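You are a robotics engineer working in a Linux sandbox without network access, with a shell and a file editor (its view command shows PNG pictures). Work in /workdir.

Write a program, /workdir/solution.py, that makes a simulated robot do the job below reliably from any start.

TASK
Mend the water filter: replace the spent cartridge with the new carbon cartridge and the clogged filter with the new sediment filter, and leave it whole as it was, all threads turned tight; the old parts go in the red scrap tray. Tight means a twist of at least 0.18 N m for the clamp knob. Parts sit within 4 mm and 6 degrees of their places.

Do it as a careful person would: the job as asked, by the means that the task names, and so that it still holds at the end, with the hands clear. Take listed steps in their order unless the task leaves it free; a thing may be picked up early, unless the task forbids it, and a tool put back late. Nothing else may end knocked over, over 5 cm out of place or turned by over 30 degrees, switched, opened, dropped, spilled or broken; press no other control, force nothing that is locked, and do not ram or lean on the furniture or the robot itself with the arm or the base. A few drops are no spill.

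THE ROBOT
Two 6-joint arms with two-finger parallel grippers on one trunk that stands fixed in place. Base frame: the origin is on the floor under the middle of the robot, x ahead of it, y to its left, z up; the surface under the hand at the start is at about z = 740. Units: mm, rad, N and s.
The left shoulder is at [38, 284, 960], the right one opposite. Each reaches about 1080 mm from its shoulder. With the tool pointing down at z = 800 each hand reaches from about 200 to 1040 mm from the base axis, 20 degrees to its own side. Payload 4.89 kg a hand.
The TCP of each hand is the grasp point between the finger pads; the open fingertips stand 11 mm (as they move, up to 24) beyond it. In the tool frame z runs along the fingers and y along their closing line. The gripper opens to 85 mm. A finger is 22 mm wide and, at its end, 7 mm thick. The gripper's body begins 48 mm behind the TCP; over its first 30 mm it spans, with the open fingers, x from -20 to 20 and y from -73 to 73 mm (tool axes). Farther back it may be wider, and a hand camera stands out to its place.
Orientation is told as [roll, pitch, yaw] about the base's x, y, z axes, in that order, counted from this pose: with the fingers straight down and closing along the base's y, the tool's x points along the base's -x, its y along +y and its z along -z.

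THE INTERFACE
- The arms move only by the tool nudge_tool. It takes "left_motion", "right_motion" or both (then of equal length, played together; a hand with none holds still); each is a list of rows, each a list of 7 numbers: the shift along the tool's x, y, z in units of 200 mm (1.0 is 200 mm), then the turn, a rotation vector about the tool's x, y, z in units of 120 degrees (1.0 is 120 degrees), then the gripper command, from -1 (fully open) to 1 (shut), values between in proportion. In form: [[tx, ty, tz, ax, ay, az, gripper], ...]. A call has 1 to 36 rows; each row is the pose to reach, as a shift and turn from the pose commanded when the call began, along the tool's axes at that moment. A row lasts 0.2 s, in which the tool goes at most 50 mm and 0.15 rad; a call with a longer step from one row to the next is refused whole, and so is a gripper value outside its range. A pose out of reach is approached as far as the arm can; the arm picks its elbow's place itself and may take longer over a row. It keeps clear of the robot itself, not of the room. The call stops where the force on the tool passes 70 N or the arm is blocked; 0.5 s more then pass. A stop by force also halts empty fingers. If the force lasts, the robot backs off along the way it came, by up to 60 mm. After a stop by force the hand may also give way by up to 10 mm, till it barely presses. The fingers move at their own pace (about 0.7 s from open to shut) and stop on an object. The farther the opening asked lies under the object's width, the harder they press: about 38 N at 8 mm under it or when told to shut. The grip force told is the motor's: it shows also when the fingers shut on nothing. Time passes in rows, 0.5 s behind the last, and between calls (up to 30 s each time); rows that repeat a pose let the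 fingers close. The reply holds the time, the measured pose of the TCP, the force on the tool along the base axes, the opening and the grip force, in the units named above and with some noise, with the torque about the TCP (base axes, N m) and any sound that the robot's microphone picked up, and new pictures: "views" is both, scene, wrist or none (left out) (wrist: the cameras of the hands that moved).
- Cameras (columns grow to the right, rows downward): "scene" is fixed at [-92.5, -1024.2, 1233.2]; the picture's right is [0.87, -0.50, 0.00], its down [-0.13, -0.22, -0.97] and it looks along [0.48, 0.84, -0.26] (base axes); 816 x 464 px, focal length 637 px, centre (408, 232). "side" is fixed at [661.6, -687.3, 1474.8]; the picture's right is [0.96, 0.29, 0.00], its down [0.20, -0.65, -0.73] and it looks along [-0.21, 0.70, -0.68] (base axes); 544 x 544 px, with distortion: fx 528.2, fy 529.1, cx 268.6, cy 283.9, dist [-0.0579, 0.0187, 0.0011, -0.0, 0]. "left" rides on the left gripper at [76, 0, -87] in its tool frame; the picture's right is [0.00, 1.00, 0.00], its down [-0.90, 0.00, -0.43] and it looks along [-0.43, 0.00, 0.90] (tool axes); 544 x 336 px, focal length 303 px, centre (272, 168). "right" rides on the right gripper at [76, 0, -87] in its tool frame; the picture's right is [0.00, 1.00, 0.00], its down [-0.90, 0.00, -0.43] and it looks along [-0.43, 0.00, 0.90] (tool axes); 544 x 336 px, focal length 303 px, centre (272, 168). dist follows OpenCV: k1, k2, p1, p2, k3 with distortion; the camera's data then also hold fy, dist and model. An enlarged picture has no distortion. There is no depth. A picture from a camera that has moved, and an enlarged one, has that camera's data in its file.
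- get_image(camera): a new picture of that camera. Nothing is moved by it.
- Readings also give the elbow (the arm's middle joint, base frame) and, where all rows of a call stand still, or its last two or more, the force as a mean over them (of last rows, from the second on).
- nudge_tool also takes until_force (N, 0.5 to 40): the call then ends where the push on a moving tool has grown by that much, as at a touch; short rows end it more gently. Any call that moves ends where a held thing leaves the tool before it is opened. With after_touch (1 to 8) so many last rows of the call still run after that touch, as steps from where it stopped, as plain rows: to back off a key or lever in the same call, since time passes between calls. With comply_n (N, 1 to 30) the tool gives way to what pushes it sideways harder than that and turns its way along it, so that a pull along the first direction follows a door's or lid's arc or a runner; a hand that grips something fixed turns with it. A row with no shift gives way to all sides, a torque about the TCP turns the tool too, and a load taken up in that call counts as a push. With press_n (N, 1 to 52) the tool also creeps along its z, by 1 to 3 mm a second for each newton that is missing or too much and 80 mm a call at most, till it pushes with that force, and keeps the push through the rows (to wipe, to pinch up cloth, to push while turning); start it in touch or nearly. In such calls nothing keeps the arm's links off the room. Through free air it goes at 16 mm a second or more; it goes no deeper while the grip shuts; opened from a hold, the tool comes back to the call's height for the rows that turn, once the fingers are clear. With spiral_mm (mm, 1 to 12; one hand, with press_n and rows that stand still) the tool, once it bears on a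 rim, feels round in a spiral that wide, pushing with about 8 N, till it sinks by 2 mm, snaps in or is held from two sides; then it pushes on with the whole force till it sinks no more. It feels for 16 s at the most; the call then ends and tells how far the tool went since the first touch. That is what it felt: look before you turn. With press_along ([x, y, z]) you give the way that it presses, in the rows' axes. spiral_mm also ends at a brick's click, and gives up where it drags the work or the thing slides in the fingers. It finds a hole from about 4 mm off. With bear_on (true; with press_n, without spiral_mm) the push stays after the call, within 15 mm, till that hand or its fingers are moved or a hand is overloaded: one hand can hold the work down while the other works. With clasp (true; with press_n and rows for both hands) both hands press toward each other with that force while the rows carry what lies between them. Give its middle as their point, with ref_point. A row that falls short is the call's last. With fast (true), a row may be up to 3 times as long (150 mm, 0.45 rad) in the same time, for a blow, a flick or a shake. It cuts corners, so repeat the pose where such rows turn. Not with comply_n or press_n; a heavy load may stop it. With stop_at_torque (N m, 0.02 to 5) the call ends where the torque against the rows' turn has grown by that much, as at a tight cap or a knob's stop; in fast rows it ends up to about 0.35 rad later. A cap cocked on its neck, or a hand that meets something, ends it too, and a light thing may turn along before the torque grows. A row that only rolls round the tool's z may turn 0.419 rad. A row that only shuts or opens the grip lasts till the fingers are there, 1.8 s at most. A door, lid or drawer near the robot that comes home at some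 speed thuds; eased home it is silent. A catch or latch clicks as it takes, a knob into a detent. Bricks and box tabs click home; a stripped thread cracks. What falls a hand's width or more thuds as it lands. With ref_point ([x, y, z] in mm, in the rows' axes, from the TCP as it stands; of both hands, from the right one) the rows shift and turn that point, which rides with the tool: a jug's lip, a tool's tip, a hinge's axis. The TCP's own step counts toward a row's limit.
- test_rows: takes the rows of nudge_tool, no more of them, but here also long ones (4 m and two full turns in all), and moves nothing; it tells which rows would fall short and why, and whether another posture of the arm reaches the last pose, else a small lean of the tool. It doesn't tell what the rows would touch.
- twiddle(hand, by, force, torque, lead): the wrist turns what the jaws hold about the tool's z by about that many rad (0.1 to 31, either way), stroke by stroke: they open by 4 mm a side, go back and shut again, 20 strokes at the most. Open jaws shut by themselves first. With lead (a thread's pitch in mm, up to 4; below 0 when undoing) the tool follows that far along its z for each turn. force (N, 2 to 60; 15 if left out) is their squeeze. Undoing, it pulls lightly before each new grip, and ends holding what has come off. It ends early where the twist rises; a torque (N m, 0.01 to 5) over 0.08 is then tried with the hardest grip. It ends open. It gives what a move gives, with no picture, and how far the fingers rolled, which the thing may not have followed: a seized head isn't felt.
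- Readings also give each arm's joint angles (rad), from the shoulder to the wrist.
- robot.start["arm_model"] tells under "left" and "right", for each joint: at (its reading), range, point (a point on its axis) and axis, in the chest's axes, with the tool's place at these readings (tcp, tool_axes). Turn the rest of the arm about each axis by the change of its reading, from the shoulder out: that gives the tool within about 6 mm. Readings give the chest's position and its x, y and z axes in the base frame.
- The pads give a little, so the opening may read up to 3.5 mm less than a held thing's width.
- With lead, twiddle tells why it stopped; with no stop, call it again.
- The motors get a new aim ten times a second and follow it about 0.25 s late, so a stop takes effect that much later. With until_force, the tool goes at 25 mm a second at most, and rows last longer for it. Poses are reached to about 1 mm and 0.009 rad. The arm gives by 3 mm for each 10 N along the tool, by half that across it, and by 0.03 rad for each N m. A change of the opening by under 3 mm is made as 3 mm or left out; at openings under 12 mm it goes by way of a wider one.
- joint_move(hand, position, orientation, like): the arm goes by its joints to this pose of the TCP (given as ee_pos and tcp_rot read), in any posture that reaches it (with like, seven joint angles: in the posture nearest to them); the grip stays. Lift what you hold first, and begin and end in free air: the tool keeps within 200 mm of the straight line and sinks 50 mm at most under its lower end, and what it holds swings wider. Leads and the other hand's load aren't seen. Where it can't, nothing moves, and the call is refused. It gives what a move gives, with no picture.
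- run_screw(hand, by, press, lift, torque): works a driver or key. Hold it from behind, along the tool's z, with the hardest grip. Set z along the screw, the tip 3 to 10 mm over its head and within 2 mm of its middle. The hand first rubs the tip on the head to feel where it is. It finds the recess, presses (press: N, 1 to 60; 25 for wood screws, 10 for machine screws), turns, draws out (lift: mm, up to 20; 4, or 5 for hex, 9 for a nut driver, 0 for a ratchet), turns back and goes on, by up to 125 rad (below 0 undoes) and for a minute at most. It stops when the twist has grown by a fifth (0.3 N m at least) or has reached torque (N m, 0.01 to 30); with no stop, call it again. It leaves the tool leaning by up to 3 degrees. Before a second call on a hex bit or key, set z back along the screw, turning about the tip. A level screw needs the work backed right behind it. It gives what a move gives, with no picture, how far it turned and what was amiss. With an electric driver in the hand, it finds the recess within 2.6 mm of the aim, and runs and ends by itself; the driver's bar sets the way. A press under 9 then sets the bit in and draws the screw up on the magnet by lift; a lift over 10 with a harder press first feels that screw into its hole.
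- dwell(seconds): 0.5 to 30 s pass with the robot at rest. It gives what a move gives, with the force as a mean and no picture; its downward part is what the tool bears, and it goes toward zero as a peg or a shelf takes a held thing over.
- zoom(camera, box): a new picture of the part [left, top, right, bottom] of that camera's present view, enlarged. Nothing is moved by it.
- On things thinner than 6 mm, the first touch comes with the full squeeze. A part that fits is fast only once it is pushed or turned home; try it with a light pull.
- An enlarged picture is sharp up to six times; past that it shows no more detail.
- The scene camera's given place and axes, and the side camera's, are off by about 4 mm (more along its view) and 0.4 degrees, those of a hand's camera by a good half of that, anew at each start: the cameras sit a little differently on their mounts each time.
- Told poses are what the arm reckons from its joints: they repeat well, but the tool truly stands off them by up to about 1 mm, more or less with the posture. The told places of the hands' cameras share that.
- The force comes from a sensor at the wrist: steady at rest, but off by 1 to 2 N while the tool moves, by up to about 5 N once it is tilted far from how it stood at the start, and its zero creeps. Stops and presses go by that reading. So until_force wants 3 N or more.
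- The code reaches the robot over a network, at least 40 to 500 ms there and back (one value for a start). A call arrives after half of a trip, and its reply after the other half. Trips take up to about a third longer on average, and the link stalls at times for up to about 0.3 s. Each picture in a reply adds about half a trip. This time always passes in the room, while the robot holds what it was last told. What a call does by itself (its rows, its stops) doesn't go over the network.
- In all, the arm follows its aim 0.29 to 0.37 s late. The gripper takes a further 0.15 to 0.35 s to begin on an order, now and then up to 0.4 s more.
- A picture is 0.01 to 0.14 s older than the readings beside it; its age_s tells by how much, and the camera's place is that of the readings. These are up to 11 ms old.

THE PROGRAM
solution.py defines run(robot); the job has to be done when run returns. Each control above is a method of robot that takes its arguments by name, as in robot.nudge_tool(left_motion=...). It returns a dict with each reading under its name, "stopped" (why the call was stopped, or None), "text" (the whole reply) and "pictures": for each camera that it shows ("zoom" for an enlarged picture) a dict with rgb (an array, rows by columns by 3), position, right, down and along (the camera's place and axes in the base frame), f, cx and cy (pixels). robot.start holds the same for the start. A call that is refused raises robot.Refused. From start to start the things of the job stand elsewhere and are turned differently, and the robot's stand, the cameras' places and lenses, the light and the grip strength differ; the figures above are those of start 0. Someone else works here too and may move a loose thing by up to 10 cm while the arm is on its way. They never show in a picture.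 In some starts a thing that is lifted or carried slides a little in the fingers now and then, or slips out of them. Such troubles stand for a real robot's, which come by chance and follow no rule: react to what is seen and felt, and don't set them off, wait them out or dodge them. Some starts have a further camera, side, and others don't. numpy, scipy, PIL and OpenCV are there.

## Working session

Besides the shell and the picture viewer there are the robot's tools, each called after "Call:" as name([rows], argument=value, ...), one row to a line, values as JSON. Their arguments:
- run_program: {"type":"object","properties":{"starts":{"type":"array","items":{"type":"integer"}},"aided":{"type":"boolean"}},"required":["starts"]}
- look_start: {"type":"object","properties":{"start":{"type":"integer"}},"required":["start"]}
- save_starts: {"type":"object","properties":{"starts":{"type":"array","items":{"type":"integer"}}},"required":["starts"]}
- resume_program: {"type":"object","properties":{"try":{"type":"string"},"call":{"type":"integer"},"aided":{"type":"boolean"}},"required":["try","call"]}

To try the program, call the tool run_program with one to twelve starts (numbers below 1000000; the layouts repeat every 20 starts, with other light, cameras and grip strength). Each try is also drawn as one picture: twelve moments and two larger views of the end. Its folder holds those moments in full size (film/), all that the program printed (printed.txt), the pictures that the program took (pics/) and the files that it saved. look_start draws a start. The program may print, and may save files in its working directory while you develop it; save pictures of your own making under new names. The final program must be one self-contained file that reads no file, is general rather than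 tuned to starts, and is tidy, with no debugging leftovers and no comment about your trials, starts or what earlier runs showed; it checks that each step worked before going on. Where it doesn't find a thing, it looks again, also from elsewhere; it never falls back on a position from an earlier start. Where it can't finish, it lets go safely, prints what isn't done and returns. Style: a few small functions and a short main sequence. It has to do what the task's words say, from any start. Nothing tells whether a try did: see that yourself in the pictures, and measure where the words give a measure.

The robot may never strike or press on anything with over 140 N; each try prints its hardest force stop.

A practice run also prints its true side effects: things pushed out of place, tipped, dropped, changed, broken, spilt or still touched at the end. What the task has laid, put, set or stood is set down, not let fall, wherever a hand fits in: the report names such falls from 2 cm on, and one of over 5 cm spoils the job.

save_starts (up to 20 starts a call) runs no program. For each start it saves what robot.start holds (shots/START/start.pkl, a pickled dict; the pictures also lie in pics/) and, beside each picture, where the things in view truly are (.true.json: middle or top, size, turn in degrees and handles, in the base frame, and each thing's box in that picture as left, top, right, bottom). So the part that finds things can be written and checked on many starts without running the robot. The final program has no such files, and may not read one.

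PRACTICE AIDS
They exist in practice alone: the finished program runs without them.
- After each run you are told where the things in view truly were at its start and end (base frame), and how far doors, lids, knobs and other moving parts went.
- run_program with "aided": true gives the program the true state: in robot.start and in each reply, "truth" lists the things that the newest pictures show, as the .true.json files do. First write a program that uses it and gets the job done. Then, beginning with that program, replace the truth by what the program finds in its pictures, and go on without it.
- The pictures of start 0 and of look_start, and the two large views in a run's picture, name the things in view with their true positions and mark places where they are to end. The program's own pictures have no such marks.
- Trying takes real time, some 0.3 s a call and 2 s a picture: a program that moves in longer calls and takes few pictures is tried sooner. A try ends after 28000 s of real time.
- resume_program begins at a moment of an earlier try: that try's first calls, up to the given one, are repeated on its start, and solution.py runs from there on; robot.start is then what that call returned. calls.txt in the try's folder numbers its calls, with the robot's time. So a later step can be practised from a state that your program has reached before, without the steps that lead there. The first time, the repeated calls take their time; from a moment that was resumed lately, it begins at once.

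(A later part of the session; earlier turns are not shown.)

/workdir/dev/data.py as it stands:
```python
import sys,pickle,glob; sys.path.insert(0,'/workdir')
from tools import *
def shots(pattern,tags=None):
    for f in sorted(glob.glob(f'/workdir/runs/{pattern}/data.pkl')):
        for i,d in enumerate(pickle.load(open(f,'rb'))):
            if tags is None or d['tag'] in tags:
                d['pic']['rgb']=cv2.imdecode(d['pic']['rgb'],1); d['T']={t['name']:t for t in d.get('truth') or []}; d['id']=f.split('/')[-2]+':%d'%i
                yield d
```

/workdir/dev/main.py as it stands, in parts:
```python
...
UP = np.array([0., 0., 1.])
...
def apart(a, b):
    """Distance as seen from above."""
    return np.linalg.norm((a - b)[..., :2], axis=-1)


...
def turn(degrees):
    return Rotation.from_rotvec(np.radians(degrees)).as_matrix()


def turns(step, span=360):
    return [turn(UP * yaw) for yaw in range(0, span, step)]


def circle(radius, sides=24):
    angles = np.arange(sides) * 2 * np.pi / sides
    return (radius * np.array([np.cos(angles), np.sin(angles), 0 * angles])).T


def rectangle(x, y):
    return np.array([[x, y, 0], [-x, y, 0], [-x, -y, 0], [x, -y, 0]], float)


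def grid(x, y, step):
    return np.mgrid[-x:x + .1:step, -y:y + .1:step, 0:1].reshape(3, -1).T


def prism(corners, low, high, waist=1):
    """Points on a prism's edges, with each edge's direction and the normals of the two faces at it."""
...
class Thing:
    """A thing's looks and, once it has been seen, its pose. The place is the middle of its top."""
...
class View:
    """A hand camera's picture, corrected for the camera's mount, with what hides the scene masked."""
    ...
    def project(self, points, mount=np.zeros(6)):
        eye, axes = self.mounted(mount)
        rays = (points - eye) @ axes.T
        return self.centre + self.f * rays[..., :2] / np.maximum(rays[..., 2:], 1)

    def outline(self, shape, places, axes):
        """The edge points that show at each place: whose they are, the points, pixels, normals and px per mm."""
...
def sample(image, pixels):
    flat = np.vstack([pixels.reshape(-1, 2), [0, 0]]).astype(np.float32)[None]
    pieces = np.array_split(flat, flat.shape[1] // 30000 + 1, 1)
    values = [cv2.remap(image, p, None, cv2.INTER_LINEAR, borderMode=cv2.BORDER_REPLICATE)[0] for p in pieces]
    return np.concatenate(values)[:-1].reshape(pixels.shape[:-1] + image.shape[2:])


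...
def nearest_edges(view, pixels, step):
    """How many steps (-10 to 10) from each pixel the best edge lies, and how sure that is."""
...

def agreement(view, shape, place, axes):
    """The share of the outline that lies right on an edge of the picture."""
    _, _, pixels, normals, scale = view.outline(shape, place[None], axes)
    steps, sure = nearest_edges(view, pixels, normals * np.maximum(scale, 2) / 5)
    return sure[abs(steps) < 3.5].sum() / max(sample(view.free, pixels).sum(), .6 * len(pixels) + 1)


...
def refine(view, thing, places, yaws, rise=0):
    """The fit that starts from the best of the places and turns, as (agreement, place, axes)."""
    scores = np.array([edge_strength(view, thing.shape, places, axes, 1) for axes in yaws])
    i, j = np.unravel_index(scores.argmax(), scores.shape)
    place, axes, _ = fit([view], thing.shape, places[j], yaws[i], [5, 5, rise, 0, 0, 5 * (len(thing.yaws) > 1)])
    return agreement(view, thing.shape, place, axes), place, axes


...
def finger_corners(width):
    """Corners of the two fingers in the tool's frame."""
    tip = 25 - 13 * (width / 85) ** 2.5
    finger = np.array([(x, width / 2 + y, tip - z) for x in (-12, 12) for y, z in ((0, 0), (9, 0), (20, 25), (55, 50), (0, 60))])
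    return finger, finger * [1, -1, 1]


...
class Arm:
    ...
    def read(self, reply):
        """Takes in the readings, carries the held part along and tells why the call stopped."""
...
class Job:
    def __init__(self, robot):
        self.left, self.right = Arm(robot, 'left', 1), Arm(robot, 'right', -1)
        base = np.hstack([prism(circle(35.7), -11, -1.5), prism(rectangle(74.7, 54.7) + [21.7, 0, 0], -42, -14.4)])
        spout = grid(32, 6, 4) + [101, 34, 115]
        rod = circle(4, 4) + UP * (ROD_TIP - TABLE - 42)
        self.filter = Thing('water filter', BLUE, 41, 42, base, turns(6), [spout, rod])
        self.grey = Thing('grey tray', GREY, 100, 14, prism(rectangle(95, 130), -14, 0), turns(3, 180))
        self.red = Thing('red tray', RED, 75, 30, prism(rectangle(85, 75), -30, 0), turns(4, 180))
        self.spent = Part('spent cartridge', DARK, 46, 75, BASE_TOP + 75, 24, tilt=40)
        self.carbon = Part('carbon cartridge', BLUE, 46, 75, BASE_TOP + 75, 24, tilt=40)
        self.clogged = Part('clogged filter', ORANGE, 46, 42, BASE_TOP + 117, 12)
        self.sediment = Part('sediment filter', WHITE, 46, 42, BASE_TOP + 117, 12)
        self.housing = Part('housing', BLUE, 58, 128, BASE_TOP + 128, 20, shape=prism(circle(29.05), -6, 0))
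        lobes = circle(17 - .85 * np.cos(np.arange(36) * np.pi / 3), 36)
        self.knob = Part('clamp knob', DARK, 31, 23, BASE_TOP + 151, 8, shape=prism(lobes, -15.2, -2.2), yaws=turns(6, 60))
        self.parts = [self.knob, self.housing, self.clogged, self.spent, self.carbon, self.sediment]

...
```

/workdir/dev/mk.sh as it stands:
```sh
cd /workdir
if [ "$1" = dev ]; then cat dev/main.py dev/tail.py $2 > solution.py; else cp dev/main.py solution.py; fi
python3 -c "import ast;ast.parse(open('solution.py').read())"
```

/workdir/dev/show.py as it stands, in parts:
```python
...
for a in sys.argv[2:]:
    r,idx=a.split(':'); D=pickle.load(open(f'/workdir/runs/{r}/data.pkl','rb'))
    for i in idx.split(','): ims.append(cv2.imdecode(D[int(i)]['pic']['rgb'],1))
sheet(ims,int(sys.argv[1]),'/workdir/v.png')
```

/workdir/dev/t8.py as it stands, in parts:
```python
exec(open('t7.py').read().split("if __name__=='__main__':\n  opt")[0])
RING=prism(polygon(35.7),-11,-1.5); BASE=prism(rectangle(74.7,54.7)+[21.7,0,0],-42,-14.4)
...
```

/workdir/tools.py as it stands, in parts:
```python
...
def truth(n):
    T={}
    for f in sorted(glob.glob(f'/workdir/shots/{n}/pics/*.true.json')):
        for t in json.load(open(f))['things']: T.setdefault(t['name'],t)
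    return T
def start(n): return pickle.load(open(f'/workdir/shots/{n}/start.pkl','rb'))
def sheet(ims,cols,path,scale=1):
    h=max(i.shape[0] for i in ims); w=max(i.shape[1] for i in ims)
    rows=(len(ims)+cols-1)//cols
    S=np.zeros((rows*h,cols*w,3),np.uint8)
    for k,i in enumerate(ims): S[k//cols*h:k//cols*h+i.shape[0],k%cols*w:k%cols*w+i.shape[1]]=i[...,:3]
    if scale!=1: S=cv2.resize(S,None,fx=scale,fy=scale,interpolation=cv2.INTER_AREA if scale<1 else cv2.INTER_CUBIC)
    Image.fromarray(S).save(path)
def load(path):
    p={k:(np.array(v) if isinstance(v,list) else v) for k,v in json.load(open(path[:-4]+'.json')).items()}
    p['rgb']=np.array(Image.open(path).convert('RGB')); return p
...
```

```bash
cd /workdir/dev && cat > sh2.py <<'E'
# python3 sh2.py cols scale run:idx,idx   -> v.png with the fits drawn
import sys,pickle; sys.path.insert(0,'/workdir')
from tools import *
exec(open('/workdir/dev/main.py').read())
class R: start=start(0)
J=Job(R); TH={t.name:t for t in (J.filter,J.grey,J.red,*J.parts)}
def load_view(d):
    pic=dict(d['pic']); pic['rgb']=cv2.imdecode(pic['rgb'],1)
    return View(pic,d['mount'],[c@d['R'].T+d['p'] for c in finger_corners(d['w'])]),pic['rgb'].copy()
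def draw(im,V,shape,c,M,col=(0,255,0),s=1):
    for u in V.outline(shape,c[None],M)[2]: cv2.circle(im,tuple(((u+.5)*s*16-8).astype(int).tolist()),9,col,-1,cv2.LINE_AA,4)
if __name__=='__main__':
  ims=[]; s=float(sys.argv[2])
  for a in sys.argv[3:]:
    r,idx=a.split(':'); D=pickle.load(open(f'/workdir/runs/{r}/data.pkl','rb'))
    for i in idx.split(','):
        d=D[int(i)]; V,im=load_view(d); im=cv2.resize(im,None,fx=s,fy=s,interpolation=cv2.INTER_CUBIC)
        if d['fits']:
            n,q,c,M=max(d['fits'],key=lambda f:f[1]); draw(im,V,TH[n].shape,c,M,s=s); cv2.putText(im,'%s %s %.2f'%(i,n,q),(5,15),0,.5,(255,255,0))
        ims.append(im)
  sheet(ims,int(sys.argv[1]),'/workdir/v.png')
E
cut -c1-170 ../runs/012_start0/log.txt | head -30; python3 sh2.py 3 1.2 012_start0:0,1,7,8,9,10
```

```text
   3.2   #0 water filter q 0.54 [553.72, 24.84, 782.0] ax [0.0, 0.0, 1.0] err [1.6, 1.3, 0.0] tilt 0
   6.6   #1 water filter q 0.68 [553.33, 23.49, 782.0] ax [0.0, 0.0, 1.0] err [1.2, -0.0, 0.0] tilt 0
   6.6 found water filter [553.33, 23.49, 782.0] [0.0, 0.0, 1.0]
  20.2   #7 housing q 0.82 [551.59, 23.94, 898.0] ax [0.0, 0.0, 1.0] err [-1.4, -0.1, 0.0] tilt 0
  20.2 mount right [0.76, -1.26, 0.45, -0.1, 0.08, 0.33] err [-0.7, 0.4, 0.0] tilt 0
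  25.3   #8 red tray q 0.27 [488.87, -243.02, 770.0] ax [0.0, 0.0, 1.0] err [-1.1, -1.0, 0.0] tilt 0
  27.7   #9 red tray q 0.39 [490.79, -244.45, 770.0] ax [0.0, 0.0, 1.0] err [0.8, -2.5, 0.0] tilt 0
  30.4   #10 red tray q 0.34 [488.45, -242.32, 770.0] ax [0.0, 0.0, 1.0] err [-1.6, -0.3, 0.0] tilt 0
  33.5   #11 red tray q 0.32 [487.81, -242.16, 770.0] ax [0.0, 0.0, 1.0] err [-2.2, -0.2, 0.0] tilt 0
  35.5   #12 red tray q 0.32 [488.62, -242.07, 770.0] ax [0.0, 0.0, 1.0] err [-1.4, -0.1, 0.0] tilt 0
  39.3   #13 red tray q 0.32 [866.18, 173.93, 770.0] ax [0.0, 0.0, 1.0] err [376.2, 415.9, 0.0] tilt 0
  41.5   #14 red tray q 0.45 [644.49, 274.22, 770.0] ax [0.0, 0.0, 1.0] 
  44.8   #15 red tray q 0.42 [845.73, 49.04, 770.0] ax [0.0, 0.0, 1.0] err [355.7, 291.0, 0.0] tilt 0
  48.2   #16 red tray q 0.4 [486.49, -243.71, 770.0] ax [0.0, 0.0, 1.0] err [-3.5, -1.7, 0.0] tilt 0
  50.2   #17 red tray q 0.34 [489.39, -244.56, 770.0] ax [0.0, 0.0, 1.0] err [-0.6, -2.6, 0.0] tilt 0
  54.1   #18 red tray q 0.42 [490.65, -244.29, 770.0] ax [0.0, 0.0, 1.0] err [0.7, -2.3, 0.0] tilt 0
  56.9   #19 red tray q 0.26 [488.69, -242.22, 770.0] ax [0.0, 0.0, 1.0] err [-1.3, -0.2, 0.0] tilt 0
  60.1   #20 red tray q 0.34 [487.63, -245.19, 770.0] ax [0.0, 0.0, 1.0] err [-2.4, -3.2, 0.0] tilt 0
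  62.3   #21 red tray q 0.4 [491.02, -241.23, 770.0] ax [0.0, 0.0, 1.0] err [1.0, 0.8, 0.0] tilt 0
  62.3 TROUBLE the red tray was not found
  62.3 cpu 8.01 pics 22
```

View /workdir/v.png

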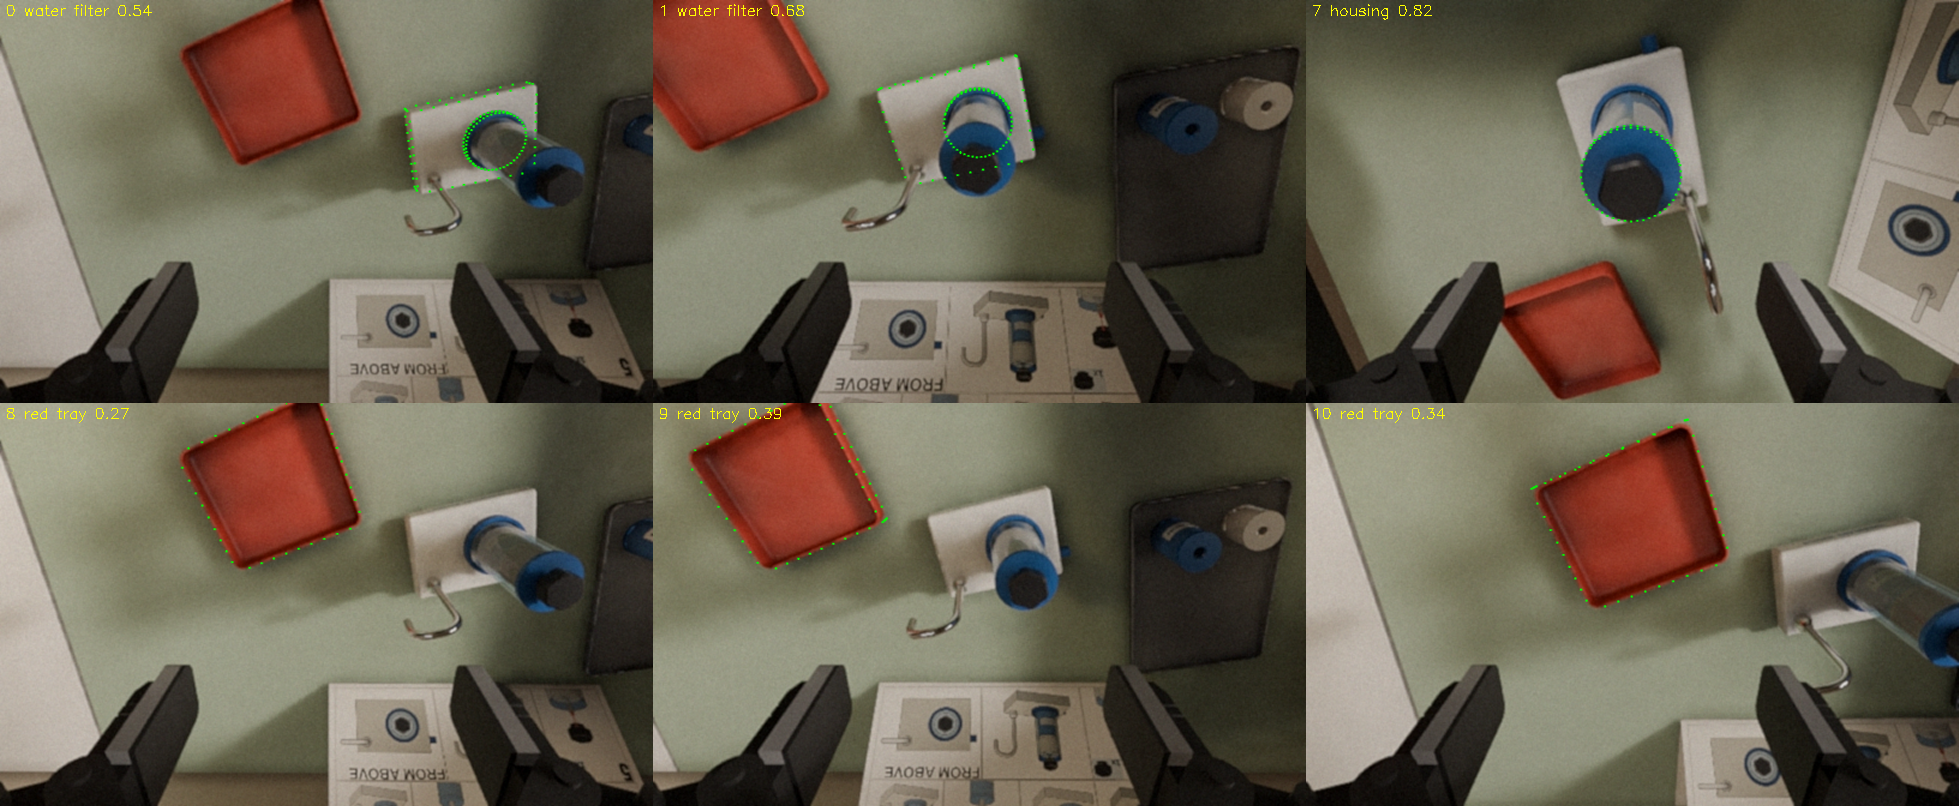

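```bash
cd /workdir/dev && cat > t9.py <<'E'
import sys; sys.argv=['x']
exec(open('sh2.py').read().split("if __name__")[0])
from data import shots
from scipy.optimize import minimize
mounts=pickle.load(open('mounts.pkl','rb'))
S={'red scrap tray':[],'grey tray':[]}
for d in shots('011_*',['survey','lift','across','cal']):
    V=View(d['pic'],mounts[d['id'].split(':')[0]][0],[c@d['R'].T+d['p'] for c in finger_corners(d['w'])])
    for n in S:
        t=d['T'].get(n)
        if t and d['R'][2,2]<-.99:
            c=np.array([*t['centre'][:2],t['foot_top_z'][1]]); M=turn(UP*t['yaw'])
            if sample(V.free,V.project(c+rectangle(*np.array(t['size'][:2])/2)@M.T)).sum()>=3 and apart(c,d['p'])<200: S[n].append((V,c,M))
def shape(x,y,lo,hi,k):
    s=prism(rectangle(x,y),lo,hi); s[0,:,:2]*=(1-k/100*(s[0,:,2]-hi)/(lo-hi))[:,None]; return s
for n,x0 in(('red scrap tray',[83,73,-30,0,0]),('grey tray',[93,128,-14,0,0])):
  for fix in(1,0):
    def cost(x):
        sh=shape(*x[:4],x[4]*(1-fix)); r=[]
        for V,c,M in S[n][:30]:
            _,P,uv,nr,sc=V.outline(sh,c[None],M); st,w=nearest_edges(V,uv,nr*sc*4/12); r.append((w*np.exp(-(st/3/1.)**2)).mean())
        return -np.mean(r)
    r=minimize(cost,x0,method='Nelder-Mead',options=dict(xatol=.05,fatol=1e-3,initial_simplex=np.r_[[x0],x0+np.eye(5)*1.5])); sh=shape(*r.x[:4],r.x[4]*(1-fix))
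    th=Thing('a',0,0,0,sh,turns(4)); res=[refine(V,th,c+grid(8,8,2),[M]) for V,c,M in S[n]]
    print(n,len(S[n]),r.x.round(1),round(r.fun,2),np.percentile([q[0] for q in res],[0,10,50]).round(2),np.percentile([apart(q[1],s[1]) for q,s in zip(res,S[n])],[50,90,100]).round(1))
E
python3 t9.py
```

```text
red scrap tray 21 [ 81.3  71.7 -29.5   0.5   2.1] -0.44 [0.37 0.51 0.73] [1.4 2.9 3. ]
red scrap tray 21 [ 81.2  72.  -28.1  -0.5   0.8] -0.45 [0.51 0.59 0.7 ] [1.7 3.3 4.3]
grey tray 25 [ 92.7 127.  -12.   -1.3   1.3] -0.43 [0.17 0.39 0.54] [3.6 7.5 7.9]
grey tray 25 [ 92.5 127.3 -11.9  -1.5   0.5] -0.45 [0.18 0.32 0.61] [3.5 6.4 7.6]
```

```bash
cd /workdir/dev && python3 - <<'E'
s=open('main.py').read()
s=s.replace('''def agreement(view, shape, place, axes):''','''def agreement(view, thing, place, axes):''')
s=s.replace('''view.outline(shape, place[None], axes)
    steps, sure = nearest_edges(view, pixels, normals * np.maximum(scale, 2) / 5)''','''view.outline(thing.shape, place[None], axes)
    steps, sure = nearest_edges(view, pixels, normals * np.maximum(scale * max(thing.radius / 25, 1), 2) / 5)''')
s=s.replace("agreement(view, thing.shape, place, axes), place","agreement(view, thing, place, axes), place")
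s=s.replace("prism(rectangle(95, 130), -14, 0)","prism(rectangle(92.5, 127), -12, -1)").replace("prism(rectangle(85, 75), -30, 0)","prism(rectangle(81.5, 72), -29, 0)")
open('main.py','w').write(s)
E
sh mk.sh dev
```

```text
(no output)
```

Call:
run_program(starts=[0], aided=true)

```text
start 0: the program ran to its end; ended at 352 s after 125 calls; force stops 0; side effects: filter knob is still touched; picture: runs/013_start0/film.png
truly, at the start (base frame, mm): water filter middle [560.0, -8.0, 827.0], turned -76.0 degrees; carbon cartridge middle [549.0, 224.0, 781.0], turned -80.0 degrees; sediment filter middle [533.0, 313.0, 765.0], turned -80.0 degrees; clear housing middle [553.0, 24.0, 834.0], turned -76.0 degrees; clamp knob middle [553.0, 24.0, 909.0], turned -76.0 degrees; spent cartridge middle [553.0, 24.0, 807.0], turned -76.0 degrees; clogged filter middle [553.0, 24.0, 866.0], turned -76.0 degrees; filter scrap top [490.0, -242.0, 744.0], turned -68.0 degrees; red scrap tray middle [490.0, -242.0, 755.0], turned -68.0 degrees; grey tray middle [620.0, 283.0, 747.0], turned -80.0 degrees
truly, at the end (base frame, mm): water filter middle [560.0, -8.0, 827.0], turned -76.0 degrees; carbon cartridge middle [549.0, 224.0, 781.0], turned -80.0 degrees; sediment filter middle [533.0, 313.0, 765.0], turned -80.0 degrees; clear housing middle [553.0, 24.0, 834.0], turned -76.0 degrees; clamp knob middle [432.0, -312.0, 1004.0], turned -72.0 degrees; spent cartridge middle [553.0, 24.0, 807.0], turned -76.0 degrees; clogged filter middle [553.0, 24.0, 866.0], turned -76.0 degrees; filter scrap top [490.0, -242.0, 744.0], turned -68.0 degrees; red scrap tray middle [490.0, -242.0, 755.0], turned -68.0 degrees
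 309.2 TROUBLE the left arm did not get to its place
 317.6 TROUBLE the left arm did not get to its place
 326.0 TROUBLE the left arm did not get to its place
 334.4 TROUBLE the left arm did not get to its place
 342.9 TROUBLE the left arm did not get to its place
 351.3 TROUBLE the left arm did not get to its place
not done: the left arm did not get to its place
```

```bash
cd /workdir; cat runs/013_start0/log.txt | head -100; ls runs/013_start0; wc -l dev/main.py
```

```text
   3.2   #0 water filter q 0.54 [553.66, 24.95, 782.0] ax [0.0, 0.0, 1.0] err [1.5, 1.4, 0.0] tilt 0
   6.4   #1 water filter q 0.6 [553.58, 23.48, 782.0] ax [0.0, 0.0, 1.0] err [1.4, -0.1, 0.0] tilt 0
   6.4 found water filter [553.58, 23.48, 782.0] [0.0, 0.0, 1.0]
  19.7   #7 housing q 0.79 [551.76, 24.35, 898.0] ax [0.0, 0.0, 1.0] err [-1.2, 0.4, 0.0] tilt 0
  19.7 mount right [1.1, -1.06, 0.18, -0.11, 0.14, -0.02] err [-0.6, 0.9, 0.0] tilt 0
  24.7   #8 red tray q 0.77 [488.0, -242.0, 770.0] ax [0.0, 0.0, 1.0] err [-2.0, -0.0, 0.0] tilt 0
  26.7   #9 red tray q 0.64 [488.26, -241.54, 770.0] ax [0.0, 0.0, 1.0] err [-1.7, 0.5, 0.0] tilt 0
  26.7 found red tray [488.26, -241.54, 770.0] [0.0, 0.0, 1.0]
  33.2   #10 water filter q 0.67 [556.01, 24.08, 782.0] ax [0.0, 0.0, 1.0] err [3.9, 0.5, 0.0] tilt 0
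  35.6   #11 water filter q 0.62 [555.82, 23.81, 782.0] ax [0.0, 0.0, 1.0] err [3.7, 0.3, 0.0] tilt 0
  35.6 found water filter [555.82, 23.81, 782.0] [0.0, 0.0, 1.0]
  48.9   #17 housing q 0.82 [552.8, 23.84, 898.0] ax [0.0, 0.0, 1.0] err [-0.2, -0.2, 0.0] tilt 0
  48.9 mount left [-0.44, 0.23, -5.4, -0.06, 0.01, 0.13] err [0.8, 0.4, 0.0] tilt 0
  54.1   #18 grey tray q 0.7 [623.11, 281.99, 754.0] ax [0.0, 0.0, 1.0] err [3.1, -1.0, 0.0] tilt 0
  56.4   #19 grey tray q 0.37 [620.21, 290.85, 754.0] ax [0.0, 0.0, 1.0] err [0.2, 7.9, 0.0] tilt 0
  60.5   #20 grey tray q 0.41 [487.28, -251.81, 754.0] ax [0.0, 0.0, 1.0] 
  63.5   #21 grey tray q 0.6 [448.7, -266.74, 754.0] ax [0.0, 0.0, 1.0] 
  63.5 found grey tray [448.7, -266.74, 754.0] [0.0, 0.0, 1.0]
  68.1   #22 carbon cartridge q 0.57 [549.73, 223.94, 819.0] ax [0.0, 0.0, 1.0] err [0.7, -0.1, 0.5] tilt 0
  68.1   #22 carbon cartridge q 0.32 [551.51, 25.53, 845.99] ax [0.0, 0.0, 1.0] err [2.5, -198.5, 27.5] tilt 0
  70.0   #23 carbon cartridge q 0.71 [549.34, 223.86, 819.0] ax [0.0, 0.0, 1.0] err [0.3, -0.1, 0.5] tilt 0
  70.0   #23 carbon cartridge q 0.43 [552.46, 24.3, 844.97] ax [0.0, 0.0, 1.0] err [3.5, -199.7, 26.5] tilt 0
  70.0 found carbon cartridge [549.34, 223.86, 819.0] [0.0, 0.0, 1.0]
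  72.8   #24 sediment filter q 0.8 [534.16, 312.0, 786.0] ax [0.0, 0.0, 1.0] err [1.2, -1.0, 0.0] tilt 0
  72.8   #24 sediment filter q 0.28 [552.5, 24.26, 911.05] ax [0.0, 0.0, 1.0] err [19.5, -288.7, 125.0] tilt 0
  74.9   #25 sediment filter q 0.64 [533.87, 311.97, 786.0] ax [0.0, 0.0, 1.0] err [0.9, -1.0, 0.0] tilt 0
  74.9   #25 sediment filter q 0.0 [552.91, 23.91, 885.0] ax [0.0, 0.0, 1.0] err [19.9, -289.1, 99.0] tilt 0
  74.9 found sediment filter [533.87, 311.97, 786.0] [0.0, 0.0, 1.0]
  79.3   #26 clamp knob q 0.48 [864.79, 207.1, 767.0] ax [0.0, 0.0, 1.0] err [311.8, 183.1, -153.5] tilt 0
  79.3   #26 clamp knob q 0.52 [553.38, 23.5, 917.62] ax [0.0, 0.0, 1.0] err [0.4, -0.5, -2.9] tilt 0
  81.3   #27 clamp knob q 0.56 [554.15, 2.19, 767.0] ax [0.0, 0.0, 1.0] err [1.1, -21.8, -153.5] tilt 0
  81.3   #27 clamp knob q 0.77 [553.99, 23.58, 918.8] ax [0.0, 0.0, 1.0] err [1.0, -0.4, -1.7] tilt 0
  81.3 found clamp knob [553.99, 23.58, 918.8] [0.0, 0.0, 1.0]
  81.3   pose [553.99, 23.58, 922.8] heading -16.95 room 49.06
  83.1   #28 clamp knob q 0.7 [553.73, 23.21, 918.8] ax [0.0, 0.0, 1.0] err [0.7, -0.8, -1.7] tilt 0
  83.1   pose [553.73, 23.21, 922.8] heading -16.39 room 48.8
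  92.1   #29 clamp knob q 0.76 [554.02, 23.26, 918.8] ax [0.0, 0.0, 1.0] err [1.0, -0.7, -1.7] tilt 0
  93.9 took clamp knob [554.0, 22.8, 923.0] w 30.8 F [0.1, -0.4, 0.3]
 297.4    stop left it has come off its thread and is still held [552.3, 24.1, 936.8] [0.4, 0.0, -0.4]
 304.5   #30 grey tray q 0.63 [447.48, -266.8, 754.0] ax [0.0, 0.0, 1.0] 
 304.5   pose [396.02, -336.9, 774.79] heading -18.0 room 17.94
 309.2 TROUBLE the left arm did not get to its place
 312.8   #31 grey tray q 0.64 [447.71, -266.91, 754.0] ax [0.0, 0.0, 1.0] 
 312.8   pose [396.19, -336.97, 774.79] heading -18.29 room 17.97
 317.6 TROUBLE the left arm did not get to its place
 321.2   #32 grey tray q 0.62 [447.4, -266.91, 754.0] ax [0.0, 0.0, 1.0] 
 321.2   pose [395.85, -336.95, 774.79] heading -18.23 room 17.96
 326.0 TROUBLE the left arm did not get to its place
 329.6   #33 grey tray q 0.67 [447.0, -267.11, 754.0] ax [0.0, 0.0, 1.0] 
 329.6   pose [395.26, -337.01, 774.79] heading -18.29 room 17.95
 334.4 TROUBLE the left arm did not get to its place
 338.1   #34 grey tray q 0.64 [446.62, -266.49, 754.0] ax [0.0, 0.0, 1.0] 
 338.1   pose [395.28, -336.7, 774.79] heading -18.4 room 18.0
 342.9 TROUBLE the left arm did not get to its place
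 346.6   #35 grey tray q 0.53 [447.8, -266.98, 754.0] ax [0.0, 0.0, 1.0] 
 346.6   pose [396.27, -337.03, 774.79] heading -18.17 room 17.96
 351.3 TROUBLE the left arm did not get to its place
 352.3 cpu 7.99 pics 36calls.txt
data.pkl
film
film.png
log.txt
pics
printed.txt
solution.py
635 dev/main.py
```

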